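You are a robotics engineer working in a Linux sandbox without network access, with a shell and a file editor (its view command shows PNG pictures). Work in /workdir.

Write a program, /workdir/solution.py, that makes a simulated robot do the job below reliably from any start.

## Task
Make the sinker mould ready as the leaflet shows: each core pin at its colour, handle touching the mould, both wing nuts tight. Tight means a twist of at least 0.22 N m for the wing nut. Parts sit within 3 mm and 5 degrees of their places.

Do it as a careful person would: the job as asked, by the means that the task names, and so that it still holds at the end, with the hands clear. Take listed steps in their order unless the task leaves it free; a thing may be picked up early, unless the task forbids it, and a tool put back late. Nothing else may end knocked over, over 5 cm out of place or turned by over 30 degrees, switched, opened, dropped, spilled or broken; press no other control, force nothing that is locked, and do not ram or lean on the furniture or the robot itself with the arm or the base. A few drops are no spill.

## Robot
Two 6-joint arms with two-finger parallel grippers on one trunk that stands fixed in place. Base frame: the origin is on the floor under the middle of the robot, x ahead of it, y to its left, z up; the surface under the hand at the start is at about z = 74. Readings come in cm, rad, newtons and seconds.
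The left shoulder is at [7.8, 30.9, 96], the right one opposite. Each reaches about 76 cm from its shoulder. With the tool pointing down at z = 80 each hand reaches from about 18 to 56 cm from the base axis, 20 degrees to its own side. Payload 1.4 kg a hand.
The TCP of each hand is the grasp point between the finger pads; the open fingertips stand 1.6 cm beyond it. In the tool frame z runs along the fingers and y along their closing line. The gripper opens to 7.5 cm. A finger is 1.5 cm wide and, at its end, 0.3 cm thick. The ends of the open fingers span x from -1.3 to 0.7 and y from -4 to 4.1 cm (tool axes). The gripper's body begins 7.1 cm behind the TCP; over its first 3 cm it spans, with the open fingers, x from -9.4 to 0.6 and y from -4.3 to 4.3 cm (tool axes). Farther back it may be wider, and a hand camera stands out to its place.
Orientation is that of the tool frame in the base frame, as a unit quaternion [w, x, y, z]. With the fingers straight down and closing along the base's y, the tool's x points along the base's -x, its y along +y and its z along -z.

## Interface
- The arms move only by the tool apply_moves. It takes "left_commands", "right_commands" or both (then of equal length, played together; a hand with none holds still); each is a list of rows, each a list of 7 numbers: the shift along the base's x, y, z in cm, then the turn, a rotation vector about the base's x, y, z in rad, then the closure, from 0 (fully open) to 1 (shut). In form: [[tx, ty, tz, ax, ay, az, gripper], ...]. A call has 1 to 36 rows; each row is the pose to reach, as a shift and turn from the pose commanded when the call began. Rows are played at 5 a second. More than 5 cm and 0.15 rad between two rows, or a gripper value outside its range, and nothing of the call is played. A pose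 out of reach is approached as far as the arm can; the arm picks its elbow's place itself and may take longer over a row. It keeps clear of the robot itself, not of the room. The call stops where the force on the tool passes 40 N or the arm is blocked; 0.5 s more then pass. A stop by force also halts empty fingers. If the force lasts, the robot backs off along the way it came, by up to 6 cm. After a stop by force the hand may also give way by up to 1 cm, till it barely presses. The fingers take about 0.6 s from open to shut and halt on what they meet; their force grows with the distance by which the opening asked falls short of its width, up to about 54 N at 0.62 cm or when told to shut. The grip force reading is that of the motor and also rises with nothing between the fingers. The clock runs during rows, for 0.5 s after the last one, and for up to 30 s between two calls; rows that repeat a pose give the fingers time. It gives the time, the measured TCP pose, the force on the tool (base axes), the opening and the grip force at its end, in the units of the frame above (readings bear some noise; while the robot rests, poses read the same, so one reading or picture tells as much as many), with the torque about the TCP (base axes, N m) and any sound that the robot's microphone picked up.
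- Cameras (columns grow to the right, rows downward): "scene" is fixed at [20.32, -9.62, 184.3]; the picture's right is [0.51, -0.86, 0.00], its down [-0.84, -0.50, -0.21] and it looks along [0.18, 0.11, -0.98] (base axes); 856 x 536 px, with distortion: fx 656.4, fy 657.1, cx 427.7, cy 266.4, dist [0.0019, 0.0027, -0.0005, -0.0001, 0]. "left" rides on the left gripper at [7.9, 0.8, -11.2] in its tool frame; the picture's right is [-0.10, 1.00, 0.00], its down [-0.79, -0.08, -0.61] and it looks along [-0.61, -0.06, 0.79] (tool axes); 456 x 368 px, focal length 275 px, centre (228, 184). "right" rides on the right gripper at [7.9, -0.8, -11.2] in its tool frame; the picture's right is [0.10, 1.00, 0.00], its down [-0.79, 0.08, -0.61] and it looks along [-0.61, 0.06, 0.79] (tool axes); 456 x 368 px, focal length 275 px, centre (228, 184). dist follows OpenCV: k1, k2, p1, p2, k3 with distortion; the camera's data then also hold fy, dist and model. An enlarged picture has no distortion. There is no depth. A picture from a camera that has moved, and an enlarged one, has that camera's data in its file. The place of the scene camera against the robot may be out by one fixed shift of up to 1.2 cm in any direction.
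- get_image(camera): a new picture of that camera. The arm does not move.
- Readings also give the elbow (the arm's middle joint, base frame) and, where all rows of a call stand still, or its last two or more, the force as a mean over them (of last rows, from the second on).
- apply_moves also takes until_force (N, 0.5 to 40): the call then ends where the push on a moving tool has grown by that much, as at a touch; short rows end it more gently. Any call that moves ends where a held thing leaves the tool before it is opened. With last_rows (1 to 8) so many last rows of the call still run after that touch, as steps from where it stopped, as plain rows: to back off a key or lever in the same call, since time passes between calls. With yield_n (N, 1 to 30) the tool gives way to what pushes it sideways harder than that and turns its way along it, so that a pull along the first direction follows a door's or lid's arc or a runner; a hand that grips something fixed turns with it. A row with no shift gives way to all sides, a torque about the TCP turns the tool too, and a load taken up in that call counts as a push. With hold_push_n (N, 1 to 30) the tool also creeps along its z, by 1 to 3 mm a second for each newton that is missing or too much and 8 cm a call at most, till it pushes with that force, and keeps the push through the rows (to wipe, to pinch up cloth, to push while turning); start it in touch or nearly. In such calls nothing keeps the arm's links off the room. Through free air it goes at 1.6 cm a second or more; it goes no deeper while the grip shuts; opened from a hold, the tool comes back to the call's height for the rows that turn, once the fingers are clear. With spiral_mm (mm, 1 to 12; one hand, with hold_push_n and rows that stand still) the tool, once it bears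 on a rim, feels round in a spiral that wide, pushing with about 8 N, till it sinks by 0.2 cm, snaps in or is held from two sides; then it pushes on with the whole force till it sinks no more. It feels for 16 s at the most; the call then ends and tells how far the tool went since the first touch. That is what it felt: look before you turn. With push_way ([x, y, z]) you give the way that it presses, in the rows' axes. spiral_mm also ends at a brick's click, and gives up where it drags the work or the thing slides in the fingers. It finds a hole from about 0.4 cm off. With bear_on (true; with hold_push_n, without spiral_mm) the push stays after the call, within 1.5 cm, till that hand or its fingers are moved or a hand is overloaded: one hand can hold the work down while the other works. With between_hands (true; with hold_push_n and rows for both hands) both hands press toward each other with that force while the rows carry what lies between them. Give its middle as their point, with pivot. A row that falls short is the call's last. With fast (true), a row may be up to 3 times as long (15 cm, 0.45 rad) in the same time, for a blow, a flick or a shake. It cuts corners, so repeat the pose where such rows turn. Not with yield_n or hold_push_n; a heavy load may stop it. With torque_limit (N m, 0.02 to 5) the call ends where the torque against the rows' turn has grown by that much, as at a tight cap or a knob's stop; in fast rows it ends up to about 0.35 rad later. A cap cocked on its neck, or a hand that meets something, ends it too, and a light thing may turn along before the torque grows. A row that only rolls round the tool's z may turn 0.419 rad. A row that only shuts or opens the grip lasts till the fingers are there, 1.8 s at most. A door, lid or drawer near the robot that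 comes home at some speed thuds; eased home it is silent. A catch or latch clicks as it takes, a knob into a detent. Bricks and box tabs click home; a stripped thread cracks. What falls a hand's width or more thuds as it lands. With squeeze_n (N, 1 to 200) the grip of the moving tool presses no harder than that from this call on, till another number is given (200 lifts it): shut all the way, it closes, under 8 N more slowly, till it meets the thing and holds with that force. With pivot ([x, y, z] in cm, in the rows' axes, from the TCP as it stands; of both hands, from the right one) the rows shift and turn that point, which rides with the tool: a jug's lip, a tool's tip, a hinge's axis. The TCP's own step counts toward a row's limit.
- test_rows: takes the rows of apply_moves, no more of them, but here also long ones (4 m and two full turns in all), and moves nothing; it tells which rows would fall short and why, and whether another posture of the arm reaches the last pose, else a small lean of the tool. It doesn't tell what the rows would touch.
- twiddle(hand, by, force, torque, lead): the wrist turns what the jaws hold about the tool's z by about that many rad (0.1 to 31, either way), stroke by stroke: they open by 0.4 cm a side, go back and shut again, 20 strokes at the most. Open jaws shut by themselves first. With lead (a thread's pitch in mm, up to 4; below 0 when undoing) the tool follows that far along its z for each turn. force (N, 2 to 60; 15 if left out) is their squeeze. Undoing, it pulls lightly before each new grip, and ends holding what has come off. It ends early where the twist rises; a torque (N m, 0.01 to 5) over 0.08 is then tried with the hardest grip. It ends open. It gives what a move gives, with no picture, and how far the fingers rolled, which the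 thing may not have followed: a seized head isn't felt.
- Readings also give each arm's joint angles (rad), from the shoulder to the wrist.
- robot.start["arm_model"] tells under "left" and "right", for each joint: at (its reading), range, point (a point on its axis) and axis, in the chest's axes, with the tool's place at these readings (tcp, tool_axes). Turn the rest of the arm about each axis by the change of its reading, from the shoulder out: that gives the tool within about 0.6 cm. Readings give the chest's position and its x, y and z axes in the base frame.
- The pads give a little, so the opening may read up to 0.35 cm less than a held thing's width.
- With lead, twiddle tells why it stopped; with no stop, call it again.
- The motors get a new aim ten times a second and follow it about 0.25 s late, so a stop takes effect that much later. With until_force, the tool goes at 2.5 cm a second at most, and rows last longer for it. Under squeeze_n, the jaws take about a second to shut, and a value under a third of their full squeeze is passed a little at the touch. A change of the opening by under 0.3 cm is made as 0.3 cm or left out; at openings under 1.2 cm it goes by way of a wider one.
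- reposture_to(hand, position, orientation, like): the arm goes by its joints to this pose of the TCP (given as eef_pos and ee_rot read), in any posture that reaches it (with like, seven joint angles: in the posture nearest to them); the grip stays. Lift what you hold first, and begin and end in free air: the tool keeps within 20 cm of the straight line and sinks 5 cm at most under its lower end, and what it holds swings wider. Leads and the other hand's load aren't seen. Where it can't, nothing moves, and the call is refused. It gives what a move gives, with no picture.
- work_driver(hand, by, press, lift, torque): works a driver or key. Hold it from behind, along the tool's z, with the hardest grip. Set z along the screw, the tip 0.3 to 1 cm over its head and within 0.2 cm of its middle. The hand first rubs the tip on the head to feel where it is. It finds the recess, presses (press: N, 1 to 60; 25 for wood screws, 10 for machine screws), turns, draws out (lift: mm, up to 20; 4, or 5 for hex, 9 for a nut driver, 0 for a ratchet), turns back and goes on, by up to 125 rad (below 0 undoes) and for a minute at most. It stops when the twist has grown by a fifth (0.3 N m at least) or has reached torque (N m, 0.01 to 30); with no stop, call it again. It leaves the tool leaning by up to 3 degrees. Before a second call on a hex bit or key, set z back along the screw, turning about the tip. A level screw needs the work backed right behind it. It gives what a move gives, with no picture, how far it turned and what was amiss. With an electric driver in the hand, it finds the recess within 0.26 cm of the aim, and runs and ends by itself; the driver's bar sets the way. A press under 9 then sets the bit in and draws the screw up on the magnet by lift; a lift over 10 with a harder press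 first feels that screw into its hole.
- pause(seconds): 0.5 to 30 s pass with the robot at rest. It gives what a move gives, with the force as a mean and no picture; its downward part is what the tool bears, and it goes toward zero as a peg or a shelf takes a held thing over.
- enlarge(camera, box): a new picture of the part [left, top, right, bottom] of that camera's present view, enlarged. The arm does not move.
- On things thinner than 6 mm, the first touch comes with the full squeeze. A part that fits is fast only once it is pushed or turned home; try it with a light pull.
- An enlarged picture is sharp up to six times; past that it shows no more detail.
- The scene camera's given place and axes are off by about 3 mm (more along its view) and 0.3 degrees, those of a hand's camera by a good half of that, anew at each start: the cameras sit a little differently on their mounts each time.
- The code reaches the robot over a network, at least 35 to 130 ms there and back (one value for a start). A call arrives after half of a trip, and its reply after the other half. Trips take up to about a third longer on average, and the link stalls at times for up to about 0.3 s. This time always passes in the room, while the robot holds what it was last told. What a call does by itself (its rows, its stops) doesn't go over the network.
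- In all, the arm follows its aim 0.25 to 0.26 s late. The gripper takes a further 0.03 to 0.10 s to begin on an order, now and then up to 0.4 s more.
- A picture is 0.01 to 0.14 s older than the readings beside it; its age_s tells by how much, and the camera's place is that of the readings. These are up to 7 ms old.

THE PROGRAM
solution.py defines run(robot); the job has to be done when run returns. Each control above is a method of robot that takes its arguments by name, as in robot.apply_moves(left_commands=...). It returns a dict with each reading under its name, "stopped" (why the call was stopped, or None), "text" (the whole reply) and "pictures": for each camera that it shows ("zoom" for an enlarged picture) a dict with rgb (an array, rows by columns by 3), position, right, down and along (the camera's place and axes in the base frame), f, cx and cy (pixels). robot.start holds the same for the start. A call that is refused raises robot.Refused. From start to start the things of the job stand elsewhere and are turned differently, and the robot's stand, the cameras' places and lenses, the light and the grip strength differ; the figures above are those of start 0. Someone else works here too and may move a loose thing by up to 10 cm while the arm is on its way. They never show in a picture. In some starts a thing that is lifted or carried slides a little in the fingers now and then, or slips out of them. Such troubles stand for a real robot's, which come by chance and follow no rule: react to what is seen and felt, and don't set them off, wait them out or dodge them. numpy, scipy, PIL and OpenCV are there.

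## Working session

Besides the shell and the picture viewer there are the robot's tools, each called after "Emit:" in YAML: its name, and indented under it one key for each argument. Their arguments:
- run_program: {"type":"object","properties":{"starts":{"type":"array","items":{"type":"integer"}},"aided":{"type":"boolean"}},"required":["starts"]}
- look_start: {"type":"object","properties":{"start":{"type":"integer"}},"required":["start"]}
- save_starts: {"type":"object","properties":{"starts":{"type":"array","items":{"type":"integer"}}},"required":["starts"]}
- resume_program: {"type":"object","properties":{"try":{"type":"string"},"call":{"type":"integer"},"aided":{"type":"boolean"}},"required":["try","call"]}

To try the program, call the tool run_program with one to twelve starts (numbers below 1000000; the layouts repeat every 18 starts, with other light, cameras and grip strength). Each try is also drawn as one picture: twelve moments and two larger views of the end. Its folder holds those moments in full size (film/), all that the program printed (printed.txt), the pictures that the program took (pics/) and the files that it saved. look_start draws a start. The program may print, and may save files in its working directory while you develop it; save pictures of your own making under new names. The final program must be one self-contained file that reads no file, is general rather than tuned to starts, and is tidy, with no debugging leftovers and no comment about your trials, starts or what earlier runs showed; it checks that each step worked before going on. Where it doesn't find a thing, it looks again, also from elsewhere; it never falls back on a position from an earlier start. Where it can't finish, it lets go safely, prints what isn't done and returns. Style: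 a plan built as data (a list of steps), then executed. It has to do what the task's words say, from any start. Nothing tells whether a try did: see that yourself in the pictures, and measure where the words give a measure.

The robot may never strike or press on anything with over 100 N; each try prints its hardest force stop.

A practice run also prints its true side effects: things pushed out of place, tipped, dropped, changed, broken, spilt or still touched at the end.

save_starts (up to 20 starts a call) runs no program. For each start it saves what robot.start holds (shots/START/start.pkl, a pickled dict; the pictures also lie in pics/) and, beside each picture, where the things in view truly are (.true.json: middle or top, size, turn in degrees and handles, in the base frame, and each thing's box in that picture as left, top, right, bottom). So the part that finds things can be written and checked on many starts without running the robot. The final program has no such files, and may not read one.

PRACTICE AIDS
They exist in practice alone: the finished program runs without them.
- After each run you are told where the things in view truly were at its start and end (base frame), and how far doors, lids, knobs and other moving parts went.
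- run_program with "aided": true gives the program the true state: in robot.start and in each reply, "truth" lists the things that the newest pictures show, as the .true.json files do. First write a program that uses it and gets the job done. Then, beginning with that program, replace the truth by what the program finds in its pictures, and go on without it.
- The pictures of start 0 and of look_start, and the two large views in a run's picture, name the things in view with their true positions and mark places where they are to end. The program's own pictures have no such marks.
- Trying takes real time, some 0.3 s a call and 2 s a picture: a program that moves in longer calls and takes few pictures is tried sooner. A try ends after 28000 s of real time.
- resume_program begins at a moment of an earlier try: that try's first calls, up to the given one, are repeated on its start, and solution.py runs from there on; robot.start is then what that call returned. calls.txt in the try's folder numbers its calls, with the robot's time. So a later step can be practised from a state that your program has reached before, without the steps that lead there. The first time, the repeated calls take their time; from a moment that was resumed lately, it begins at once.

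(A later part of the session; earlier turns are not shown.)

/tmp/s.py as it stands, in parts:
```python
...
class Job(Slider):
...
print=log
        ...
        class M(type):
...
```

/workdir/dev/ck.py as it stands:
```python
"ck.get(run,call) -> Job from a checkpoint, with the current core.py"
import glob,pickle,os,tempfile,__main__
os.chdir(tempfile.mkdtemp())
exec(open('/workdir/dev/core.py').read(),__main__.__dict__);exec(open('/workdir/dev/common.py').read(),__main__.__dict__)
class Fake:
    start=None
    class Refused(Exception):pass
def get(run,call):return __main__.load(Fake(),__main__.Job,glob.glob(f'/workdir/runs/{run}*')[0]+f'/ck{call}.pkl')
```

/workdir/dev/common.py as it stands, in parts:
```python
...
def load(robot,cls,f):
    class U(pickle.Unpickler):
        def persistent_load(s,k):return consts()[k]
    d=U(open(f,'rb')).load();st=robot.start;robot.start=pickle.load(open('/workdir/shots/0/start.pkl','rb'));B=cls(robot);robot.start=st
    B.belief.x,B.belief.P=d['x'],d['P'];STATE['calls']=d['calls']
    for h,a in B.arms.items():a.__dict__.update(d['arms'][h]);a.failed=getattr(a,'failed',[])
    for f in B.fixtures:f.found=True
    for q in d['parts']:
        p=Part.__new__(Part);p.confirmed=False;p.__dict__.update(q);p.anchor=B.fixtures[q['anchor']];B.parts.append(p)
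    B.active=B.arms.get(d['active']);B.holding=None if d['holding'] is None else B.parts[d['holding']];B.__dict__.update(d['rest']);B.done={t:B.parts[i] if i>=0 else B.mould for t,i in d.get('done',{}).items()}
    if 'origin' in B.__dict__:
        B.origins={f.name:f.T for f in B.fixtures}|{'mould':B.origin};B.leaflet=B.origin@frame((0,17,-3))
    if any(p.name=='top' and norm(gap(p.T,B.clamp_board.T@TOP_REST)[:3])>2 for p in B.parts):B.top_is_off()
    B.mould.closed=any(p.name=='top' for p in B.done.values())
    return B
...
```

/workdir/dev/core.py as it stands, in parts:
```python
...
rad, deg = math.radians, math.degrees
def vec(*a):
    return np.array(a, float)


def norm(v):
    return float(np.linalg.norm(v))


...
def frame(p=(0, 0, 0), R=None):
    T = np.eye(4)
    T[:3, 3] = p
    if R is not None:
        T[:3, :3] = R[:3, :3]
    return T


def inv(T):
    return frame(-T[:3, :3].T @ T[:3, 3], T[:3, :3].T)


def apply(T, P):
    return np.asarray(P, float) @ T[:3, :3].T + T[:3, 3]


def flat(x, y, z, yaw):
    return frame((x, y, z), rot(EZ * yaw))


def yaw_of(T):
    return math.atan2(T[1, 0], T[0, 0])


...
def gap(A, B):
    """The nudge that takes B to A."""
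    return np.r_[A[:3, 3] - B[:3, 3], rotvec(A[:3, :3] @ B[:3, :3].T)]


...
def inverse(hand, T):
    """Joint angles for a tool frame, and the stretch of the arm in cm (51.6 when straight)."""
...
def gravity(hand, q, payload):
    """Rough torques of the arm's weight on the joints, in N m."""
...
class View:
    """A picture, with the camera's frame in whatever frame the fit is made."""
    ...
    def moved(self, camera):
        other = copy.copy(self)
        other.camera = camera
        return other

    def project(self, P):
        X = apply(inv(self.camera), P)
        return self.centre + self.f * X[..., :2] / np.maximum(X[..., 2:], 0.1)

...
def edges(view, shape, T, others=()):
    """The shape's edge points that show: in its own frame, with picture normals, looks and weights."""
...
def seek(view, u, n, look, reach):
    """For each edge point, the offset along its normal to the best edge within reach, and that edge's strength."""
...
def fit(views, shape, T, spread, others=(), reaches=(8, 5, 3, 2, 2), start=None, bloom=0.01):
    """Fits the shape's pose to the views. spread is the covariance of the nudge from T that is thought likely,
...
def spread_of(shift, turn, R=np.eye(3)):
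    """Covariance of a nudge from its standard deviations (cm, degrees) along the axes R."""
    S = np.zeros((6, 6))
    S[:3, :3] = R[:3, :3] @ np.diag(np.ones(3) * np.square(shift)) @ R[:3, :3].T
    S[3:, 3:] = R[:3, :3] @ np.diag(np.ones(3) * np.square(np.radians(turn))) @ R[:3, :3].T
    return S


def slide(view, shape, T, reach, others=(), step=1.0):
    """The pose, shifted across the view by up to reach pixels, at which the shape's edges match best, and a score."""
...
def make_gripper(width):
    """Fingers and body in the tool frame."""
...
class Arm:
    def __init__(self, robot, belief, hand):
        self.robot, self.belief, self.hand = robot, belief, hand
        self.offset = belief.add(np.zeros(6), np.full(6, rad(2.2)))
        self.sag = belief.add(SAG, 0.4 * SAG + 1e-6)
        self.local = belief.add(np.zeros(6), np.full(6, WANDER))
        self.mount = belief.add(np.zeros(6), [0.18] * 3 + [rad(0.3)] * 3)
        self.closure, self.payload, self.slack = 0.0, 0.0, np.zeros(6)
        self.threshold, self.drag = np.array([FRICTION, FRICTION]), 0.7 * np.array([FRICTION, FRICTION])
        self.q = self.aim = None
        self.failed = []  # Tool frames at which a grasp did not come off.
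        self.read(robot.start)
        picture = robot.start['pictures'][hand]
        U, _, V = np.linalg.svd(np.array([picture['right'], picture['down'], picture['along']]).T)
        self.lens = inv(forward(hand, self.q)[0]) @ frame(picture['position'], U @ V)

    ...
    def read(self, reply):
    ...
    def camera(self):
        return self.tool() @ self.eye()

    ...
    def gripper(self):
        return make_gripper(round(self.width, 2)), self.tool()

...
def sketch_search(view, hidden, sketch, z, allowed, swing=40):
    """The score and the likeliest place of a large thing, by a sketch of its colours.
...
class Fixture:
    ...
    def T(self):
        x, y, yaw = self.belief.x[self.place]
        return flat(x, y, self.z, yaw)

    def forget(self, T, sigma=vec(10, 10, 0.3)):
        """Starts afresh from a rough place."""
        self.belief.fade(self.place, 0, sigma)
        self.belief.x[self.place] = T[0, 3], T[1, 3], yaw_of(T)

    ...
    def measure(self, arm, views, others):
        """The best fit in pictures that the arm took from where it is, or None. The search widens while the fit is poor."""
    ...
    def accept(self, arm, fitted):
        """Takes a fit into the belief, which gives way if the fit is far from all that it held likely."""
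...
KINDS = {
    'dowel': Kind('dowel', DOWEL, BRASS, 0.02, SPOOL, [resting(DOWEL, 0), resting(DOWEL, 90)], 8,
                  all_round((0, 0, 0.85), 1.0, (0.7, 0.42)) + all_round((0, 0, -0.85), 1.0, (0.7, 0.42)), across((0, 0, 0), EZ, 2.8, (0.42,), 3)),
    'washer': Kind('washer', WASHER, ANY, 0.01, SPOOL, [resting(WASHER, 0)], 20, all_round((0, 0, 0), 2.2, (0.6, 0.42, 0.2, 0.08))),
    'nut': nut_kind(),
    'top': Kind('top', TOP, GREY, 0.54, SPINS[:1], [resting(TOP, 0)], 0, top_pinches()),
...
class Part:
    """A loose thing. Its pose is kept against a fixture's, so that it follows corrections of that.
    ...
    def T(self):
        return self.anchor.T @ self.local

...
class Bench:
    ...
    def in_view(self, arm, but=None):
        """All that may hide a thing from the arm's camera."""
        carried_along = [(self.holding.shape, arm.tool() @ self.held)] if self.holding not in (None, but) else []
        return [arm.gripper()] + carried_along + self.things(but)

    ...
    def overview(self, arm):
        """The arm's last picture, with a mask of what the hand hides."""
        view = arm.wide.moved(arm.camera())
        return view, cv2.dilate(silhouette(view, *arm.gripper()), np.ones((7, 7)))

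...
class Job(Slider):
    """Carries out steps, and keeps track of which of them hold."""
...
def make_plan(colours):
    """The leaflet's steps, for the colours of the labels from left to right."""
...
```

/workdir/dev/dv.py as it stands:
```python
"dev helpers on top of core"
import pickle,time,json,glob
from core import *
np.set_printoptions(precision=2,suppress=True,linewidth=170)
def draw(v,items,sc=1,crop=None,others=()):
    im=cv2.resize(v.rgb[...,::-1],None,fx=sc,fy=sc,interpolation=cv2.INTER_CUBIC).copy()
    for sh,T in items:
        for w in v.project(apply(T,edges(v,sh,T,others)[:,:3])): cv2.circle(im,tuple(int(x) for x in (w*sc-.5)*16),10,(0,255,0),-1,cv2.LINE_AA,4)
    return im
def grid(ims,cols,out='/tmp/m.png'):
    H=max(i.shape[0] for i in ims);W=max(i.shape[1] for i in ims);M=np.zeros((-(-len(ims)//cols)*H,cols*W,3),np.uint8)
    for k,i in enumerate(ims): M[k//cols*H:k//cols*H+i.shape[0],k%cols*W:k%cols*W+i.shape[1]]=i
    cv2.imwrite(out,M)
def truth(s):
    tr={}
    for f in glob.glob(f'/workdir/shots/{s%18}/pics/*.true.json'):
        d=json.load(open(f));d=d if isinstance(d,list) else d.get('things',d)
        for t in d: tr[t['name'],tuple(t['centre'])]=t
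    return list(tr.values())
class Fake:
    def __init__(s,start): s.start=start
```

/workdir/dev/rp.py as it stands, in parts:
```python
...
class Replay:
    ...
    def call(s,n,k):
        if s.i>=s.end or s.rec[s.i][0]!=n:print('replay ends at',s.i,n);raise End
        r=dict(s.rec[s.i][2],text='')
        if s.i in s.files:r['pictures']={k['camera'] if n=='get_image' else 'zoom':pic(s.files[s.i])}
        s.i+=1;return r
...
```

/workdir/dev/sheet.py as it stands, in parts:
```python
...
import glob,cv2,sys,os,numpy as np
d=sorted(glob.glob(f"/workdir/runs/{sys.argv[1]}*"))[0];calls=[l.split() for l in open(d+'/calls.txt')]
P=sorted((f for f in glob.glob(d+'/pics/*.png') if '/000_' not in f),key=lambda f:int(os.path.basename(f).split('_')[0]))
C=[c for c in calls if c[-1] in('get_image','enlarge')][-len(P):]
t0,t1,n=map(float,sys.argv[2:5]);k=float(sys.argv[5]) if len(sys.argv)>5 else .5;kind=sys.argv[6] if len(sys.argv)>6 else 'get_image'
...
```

View /tmp/a.png

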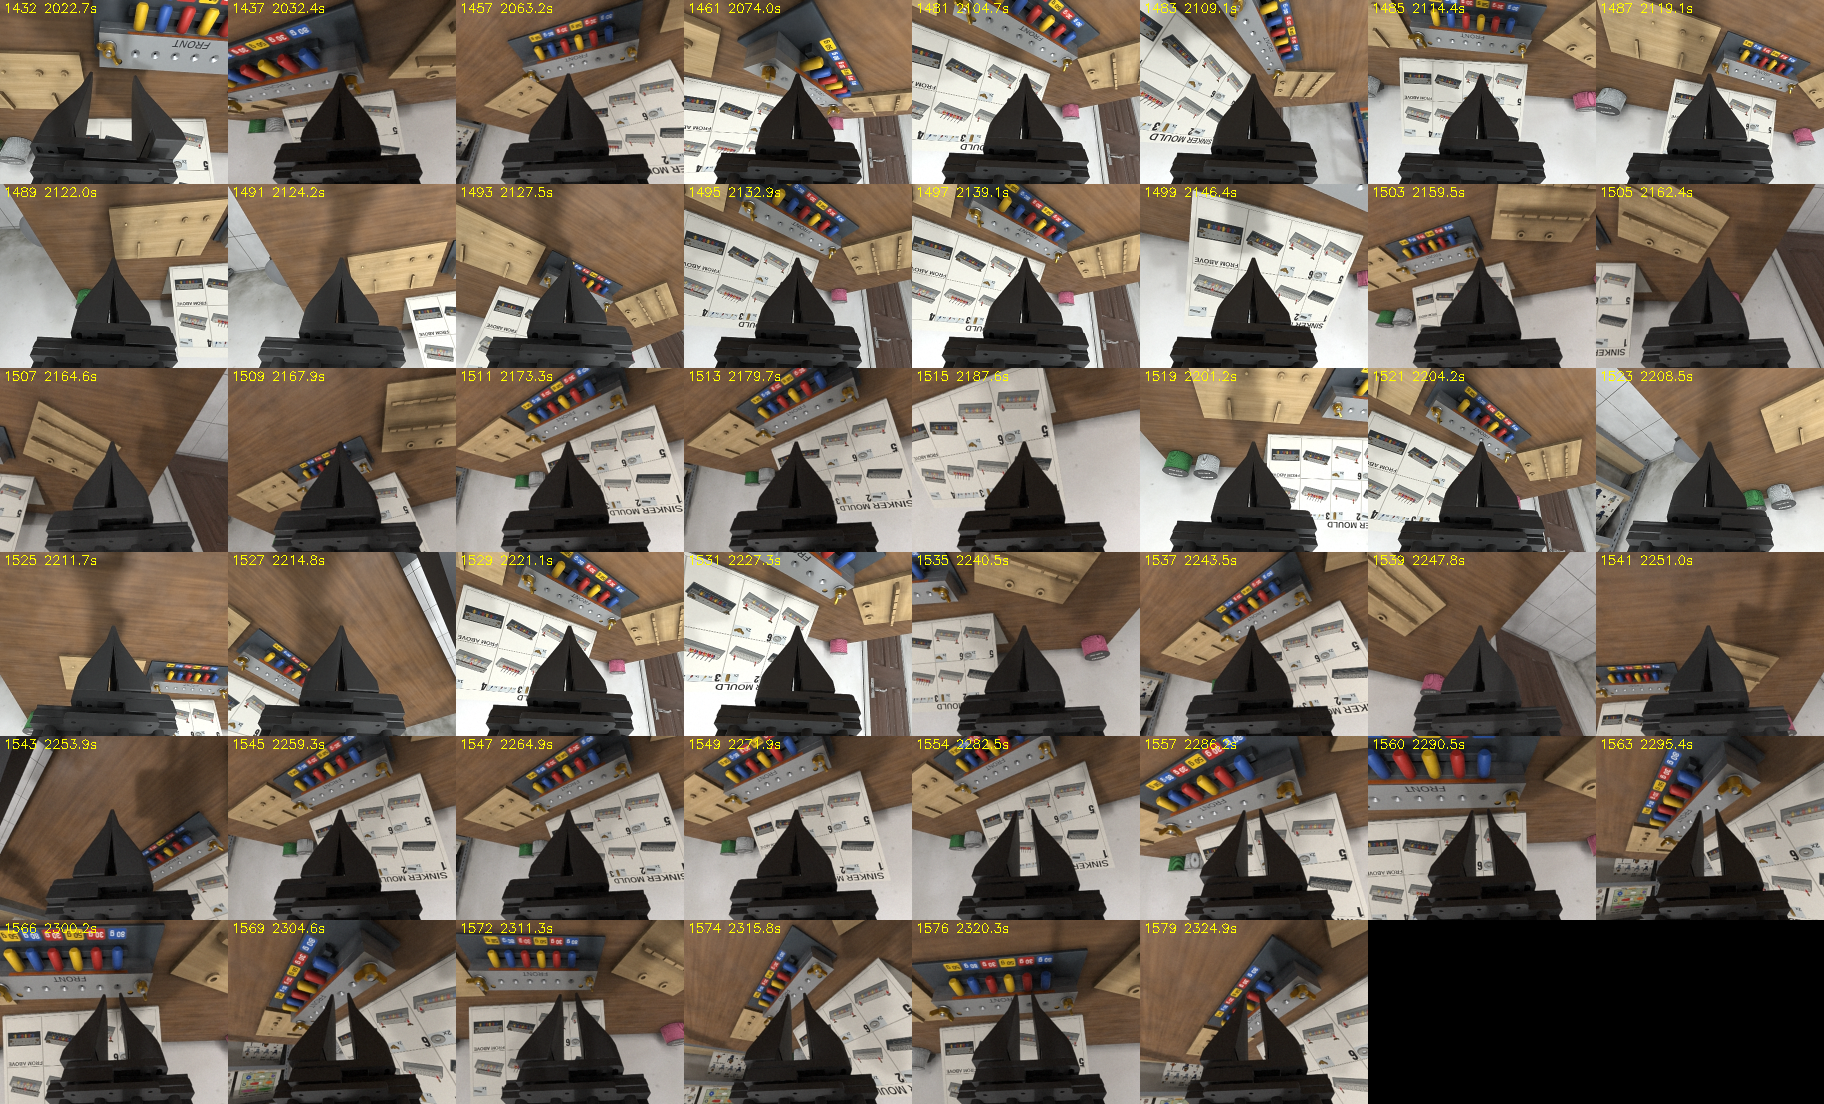

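View /tmp/b.png

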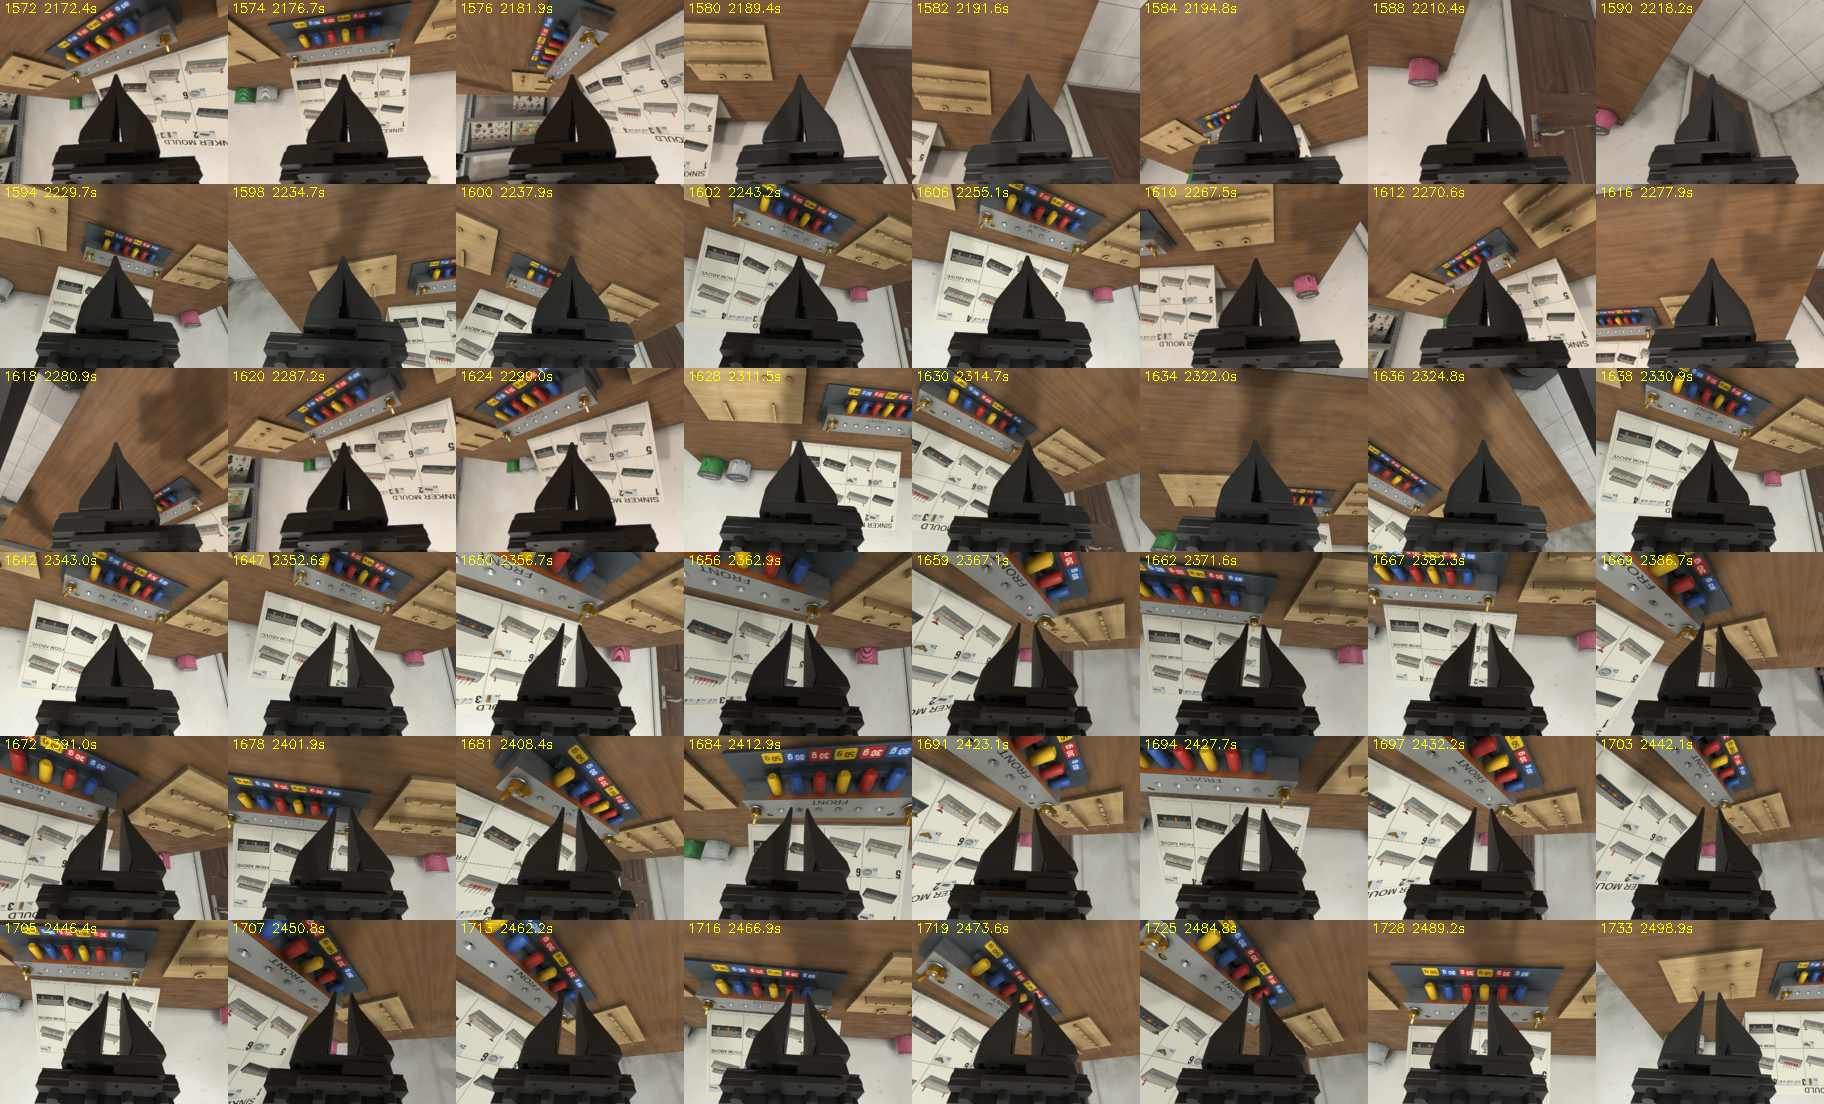

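```bash
cd /workdir/dev; cat > t42.py <<'E'
"closed mould: best fit in recorded pictures. t42.py try x y yaw call..."
import ck,sys,glob,os,json,cv2,builtins,pickle
from __main__ import *
import __main__ as M
from dv import grid
import numpy as np
def pics(run):
    d=sorted(glob.glob(f"/workdir/runs/{run}*"))[0];calls=[l.split() for l in open(d+'/calls.txt')]
    P=sorted((f for f in glob.glob(d+'/pics/*.png') if '/000_' not in f),key=lambda f:int(os.path.basename(f).split('_')[0]))
    return {int(c[0]):p for c,p in zip([c for c in calls if c[-1] in('get_image','enlarge')][-len(P):],P)}
def view_of(f):
    d=json.load(open(f[:-4]+'.json'));d['rgb']=cv2.imread(f)[...,::-1].copy()
    U,_,V=np.linalg.svd(np.array([d['right'],d['down'],d['along']]).T);return M.View(d,M.frame(d['position'],U@V))
R=ck.Fake();R.start=pickle.load(open('/workdir/shots/0/start.pkl','rb'));B=M.Job(R)
plan=M.make_plan(['blue','red','yellow','red','blue','yellow'])
def scene(view,T,hand):
    tool=view.camera@M.inv(B.arms[hand].lens)
    return [(M.make_gripper(0.0),tool)]+[(M.KINDS[s.part].shape,T@s.seat) for s in plan if s.part and s.part!='top' and 'nut on' not in s.title]
def best_fit(view,T,hand,shape):
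    sp=M.spread_of(2,4);F=[]
    for turn in(0,5,-5,10,-10):
      for reach in(24,64):
        T1=M.slide(view,shape,T@M.flat(0,0,0,M.rad(turn)),reach,scene(view,T,hand)[:1],max(1,reach/16))[0]
        T1=M.fit([view],shape,T,sp,scene(view,T1,hand),(8,6,4,3),T1).T
        F.append(M.fit([view],shape,T,sp,scene(view,T1,hand),(4,3,2),T1))
    return max(F,key=lambda f:f.quality*f.count**.5)
if __name__=='__main__' and len(sys.argv)>4:
    P=pics(sys.argv[1]);x,y,yaw=map(float,sys.argv[2:5]);T=M.flat(x,y,77,M.rad(yaw))@M.frame((0,2.1,0));ims=[]
    for c in map(int,sys.argv[5:]):
        view=view_of(P[c]);hand=P[c].split('_')[-1][:-4];f=best_fit(view,T,hand,M.CLOSED_MOULD)
        E=M.edges(view,M.CLOSED_MOULD,f.T,scene(view,f.T,hand));u=view.project(M.apply(f.T,E[:,:3]));o,s=M.seek(view,u,E[:,3:5],E[:,5:10],2)
        im=cv2.resize(view.rgb[...,::-1],None,fx=2,fy=2,interpolation=cv2.INTER_CUBIC)
        for p,g in zip(u,(abs(o)<1)&(s>4)):cv2.circle(im,(int(2*p[0]),int(2*p[1])),1,(0,255,0) if g else (255,0,255),-1)
        ims.append(im[:420]);builtins.print(c,hand,round(f.quality,2),f.count,len(E),M.gap(f.T,T).round(2))
    cv2.imwrite('/tmp/m.png',np.vstack([np.hstack(ims[i:i+2]) for i in range(0,len(ims)-1,2)]))
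E
./r t42.py 064_start231 56.4 0.7 -91 1481 1485 1495 1511; cp /tmp/m.png /tmp/m1.png; ./r t42.py 064_start409 58.3 -8.7 -106 1572 1574 1602 1620;  python -c "
import cv2,numpy as np
cv2.imwrite('/tmp/m.png',np.vstack([cv2.imread('/tmp/m1.png'),cv2.imread('/tmp/m.png')]))"
```

```text
1481 right 0.88 625 722 [ 0.26  0.88  1.33  0.05 -0.01 -0.05]
1485 right 0.9 815 909 [ 0.21  1.24  1.19  0.07 -0.04 -0.04]
1495 right 0.87 795 916 [ 0.45  0.84  1.54  0.05 -0.02 -0.05]
1511 left 0.87 804 960 [-0.   -0.84  1.15 -0.01 -0.02 -0.01]
1572 left 0.25 183 745 [-1.19 -2.44  1.31 -0.08 -0.12  0.14]
1574 left 0.23 218 957 [ 0.4  -2.07  3.94 -0.01  0.01  0.15]
1602 right 0.84 766 942 [ 4.2  -1.44  0.18 -0.01 -0.01  0.25]
1620 left 0.51 348 755 [ 4.65  4.93  2.33 -0.12 -0.05  0.14]
```

View /tmp/m.png

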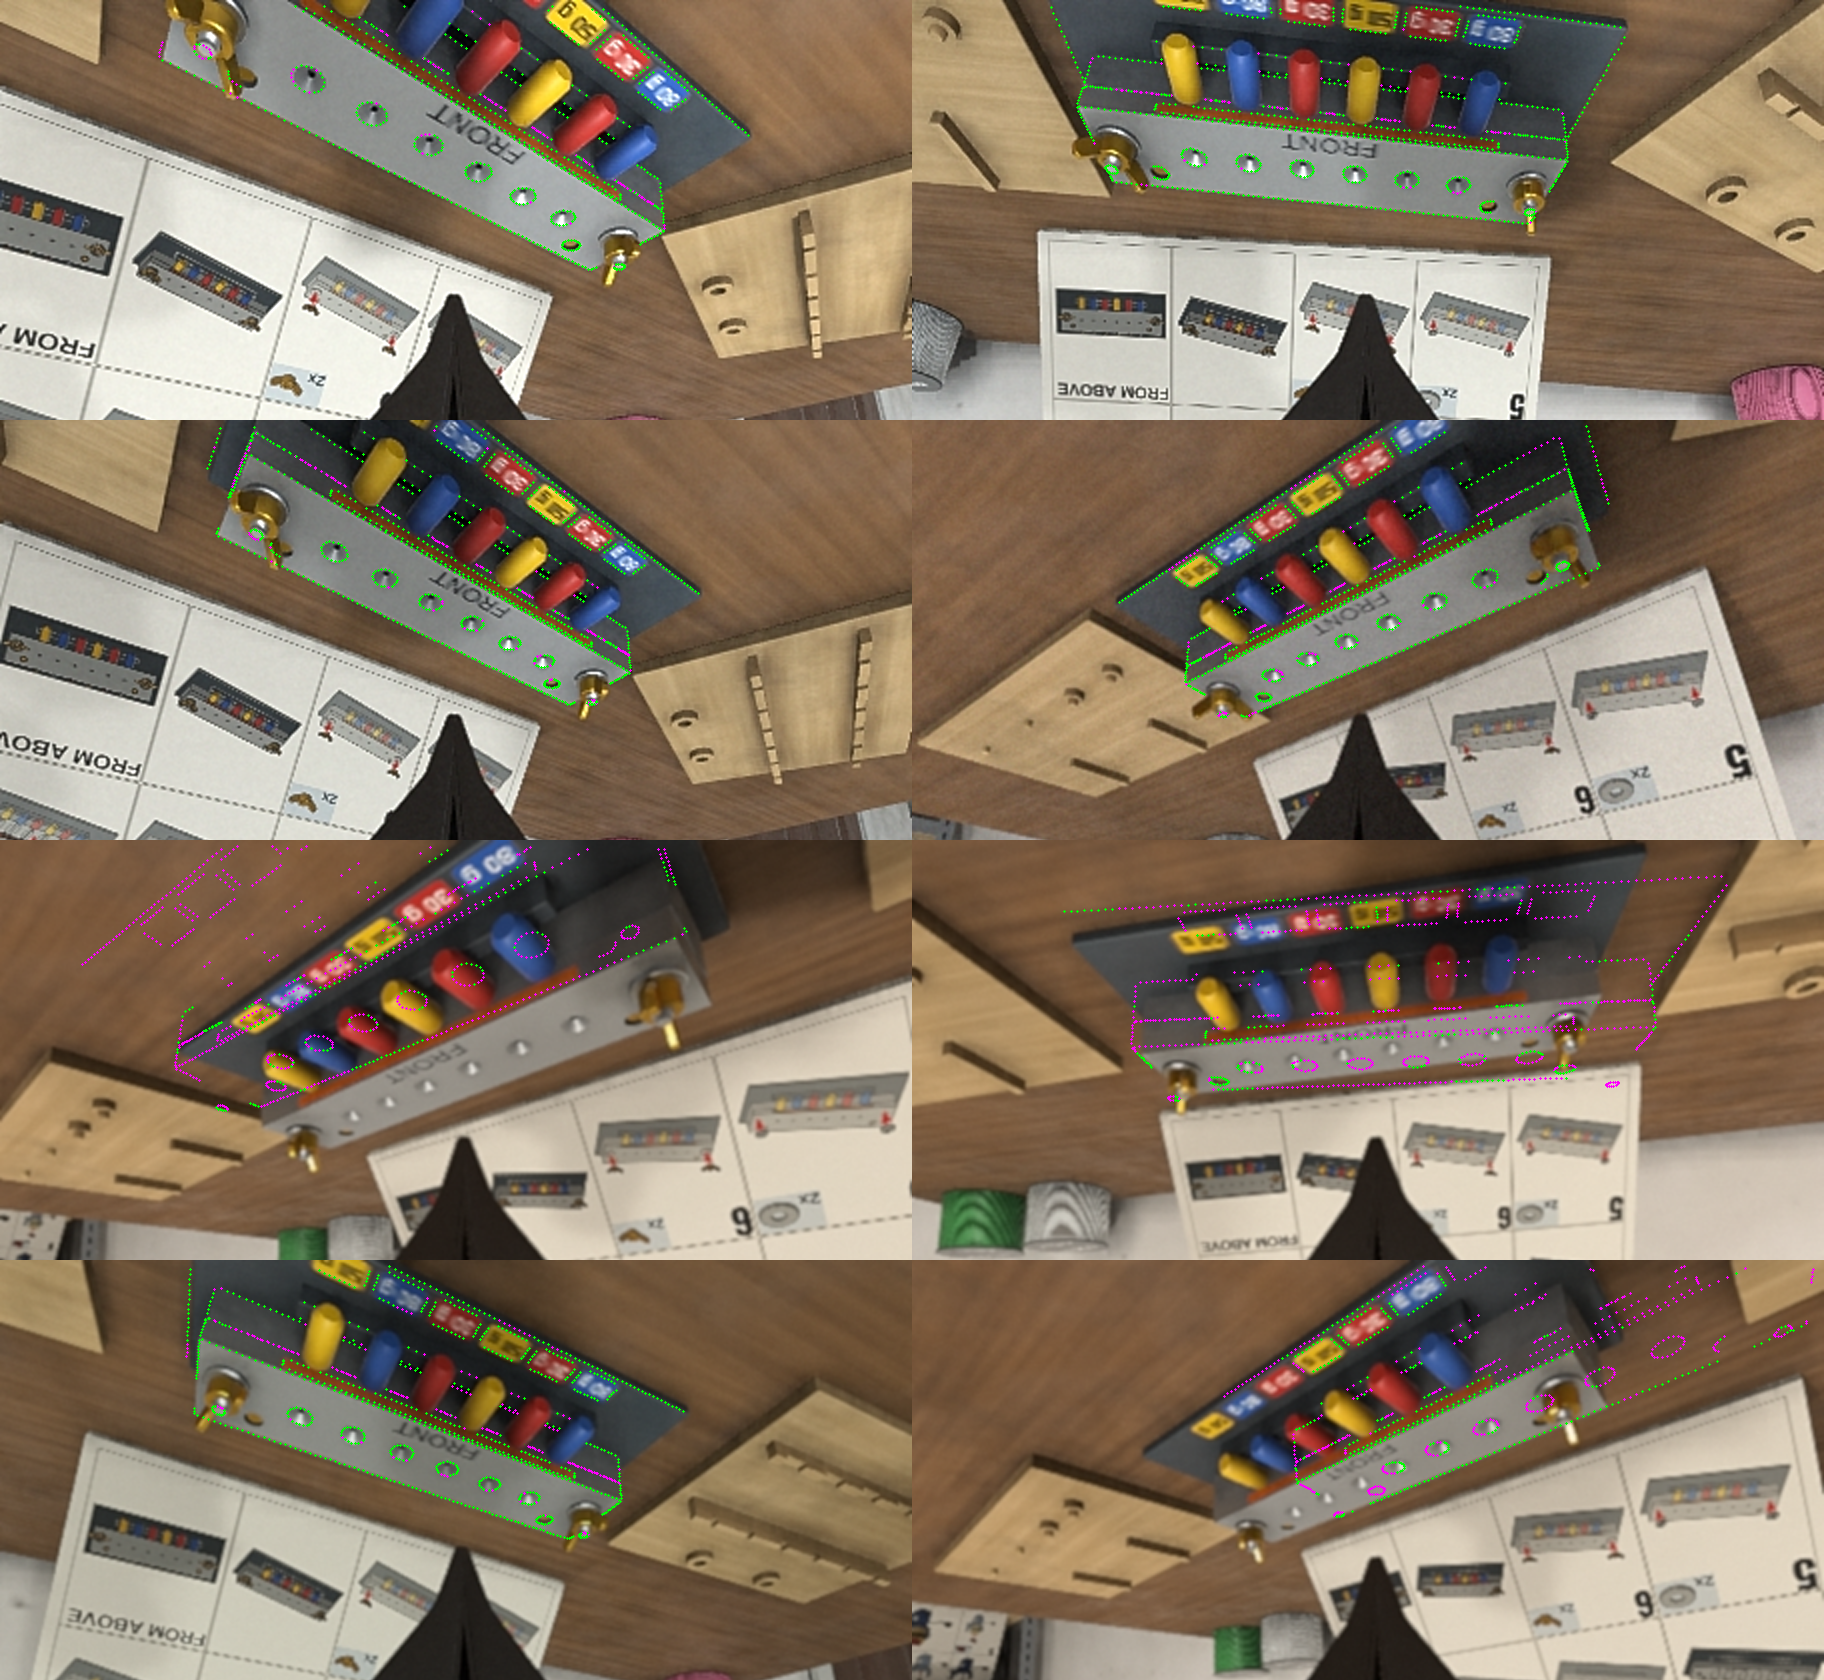

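```bash
cd /workdir/dev; cat > t43.py <<'E'
"closed mould: measure() and the sketch from wrong priors"
import sys;sys.argv=sys.argv[:1]+sys.argv[1:2]
exec(open('/workdir/dev/t42.py').read())
import time
CASES=[('064_start231',(56.4,.7,-91),(1481,1483,1485,1487,1495,1503,1511,1521,1537)),('064_start409',(62.3,-10.5,-91),(1572,1574,1576,1594,1602,1620,1638))]
rng=np.random.default_rng(0);tot=np.zeros(4)
for run,(x,y,yaw),calls in CASES:
  P=pics(run)
  for c in calls:
    B=M.Job(R);m=B.mould;view=view_of(P[c]);hand=P[c].split('_')[-1][:-4];arm=B.arms[hand];T=M.flat(x,y,77,M.rad(yaw))@M.frame((0,2.1,0))
    f=best_fit(view,T,hand,M.CLOSED_MOULD)
    if f.quality<0.7:builtins.print(run,c,'no ref',round(f.quality,2));continue
    arm.q=M.inverse(hand,view.camera@M.inv(arm.lens))[0];arm.width=0.;arm.load=M.gravity(hand,arm.q,0);m.forget(T,M.vec(.01,.01,.001));m.found=m.closed=True
    for s in plan:
        if s.part and 'nut on' not in s.title:
            p=M.Part(s.part,m,m.T@s.seat,M.spread_of(.03,.5));p.home=True;B.parts.append(p)
    f=f._replace(T=arm.camera()@M.inv(view.camera)@f.T);m.accept(arm,f);v=view.moved(arm.camera());arm.wide=v;arm.views=[v]
    bare=M.fit([v],M.CLOSED_MOULD,T,M.spread_of(.3,1),[arm.gripper()],(4,3,2)).quality
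    x0,P0=B.belief.x.copy(),B.belief.P.copy();out=[];t=time.time()
    for d in((0,0,0),(0,-1,2),(1,-2.5,4),(-1,-3,-6),(2,-5,-10)):
        B.belief.x,B.belief.P=x0.copy(),P0.copy();m.forget(T@M.flat(d[0],d[1],0,M.rad(d[2])),M.vec(.8,.8,M.rad(4)))
        g=m.measure(arm,[v],B.in_view(arm,m));out.append('  -  ' if g is None else f'{g.quality:.2f}'+('!' if M.norm(M.gap(g.T,T)[:3])>.6 else ' '))
        tot[0]+=1;tot[1]+=g is not None;tot[2]+=out[-1][-1]=='!'
    sc,G=M.sketch_search(*B.overview(arm),m.sketch,m.z,lambda x,y:(x>32)&(y<99));d=M.inv(T)@G
    builtins.print(run[-3:],c,hand[0],f'ref {f.quality:.2f} unmasked {bare:.2f} |',*out,f'| sketch {sc:.2f}',d[:2,3].round(1),round(M.deg(M.yaw_of(d))),f'{time.time()-t:.0f}s',flush=True)
builtins.print(tot)
E
./r t43.py
```

```text
231 1481 r ref 0.88 unmasked 0.82 | 0.88  0.84    -     -     -   | sketch 0.45 [-64.4  28.2] -35 3s
231 1483 r ref 0.86 unmasked 0.82 | 0.86  0.82    -     -     -   | sketch 0.29 [-63.6 -20.6] 17 3s
231 1485 r ref 0.90 unmasked 0.83 | 0.91  0.87  0.80    -     -   | sketch 0.30 [0.  2.9] 5 3s
231 1487 r ref 0.86 unmasked 0.81 | 0.86  0.83  0.80  0.82    -   | sketch 0.51 [0.1 0.5] -3 3s
231 1495 r ref 0.87 unmasked 0.81 | 0.87  0.84    -     -     -   | sketch 0.44 [-64.4  27.4] -35 3s
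231 1503 l ref 0.82 unmasked 0.77 | 0.81    -     -   0.80    -   | sketch 0.50 [0.  1.3] -3 3s
231 1511 l ref 0.87 unmasked 0.81 | 0.86  0.83  0.81    -     -   | sketch 0.35 [-5.9 19.6] 5 3s
231 1521 r ref 0.87 unmasked 0.82 | 0.87  0.85    -     -     -   | sketch 0.33 [-0.8  1.3] 1 3s
231 1537 l ref 0.82 unmasked 0.77 | 0.82    -     -     -     -   | sketch 0.41 [0.1 0.5] -3 3s
409 1572 l ref 0.80 unmasked 0.74 | 0.82    -     -     -     -   | sketch 0.34 [ 6.2 12.3] 1 3s
409 1574 l ref 0.83 unmasked 0.75 | 0.82    -     -     -     -   | sketch 0.36 [ 0.6 13.8] 1 3s
409 1576 l ref 0.80 unmasked 0.70 |   -     -     -     -     -   | sketch 0.37 [-17.5  -3.3] 29 3s
409 1594 r ref 0.81 unmasked 0.77 | 0.81    -     -     -     -   | sketch 0.55 [-0.7  0.2] 1 3s
409 1602 r ref 0.85 unmasked 0.79 | 0.85  0.82  0.81  0.80    -   | sketch 0.37 [-1.6  1. ] 9 3s
409 1620 l ref 0.81 unmasked 0.75 | 0.81    -     -     -     -   | sketch 0.36 [ 5.4 12.3] 1 3s
409 1638 r ref 0.85 unmasked 0.79 | 0.85  0.82    -   0.80    -   | sketch 0.36 [-63.5  22.3] -39 3s
[80. 32.  0.  0.]
```

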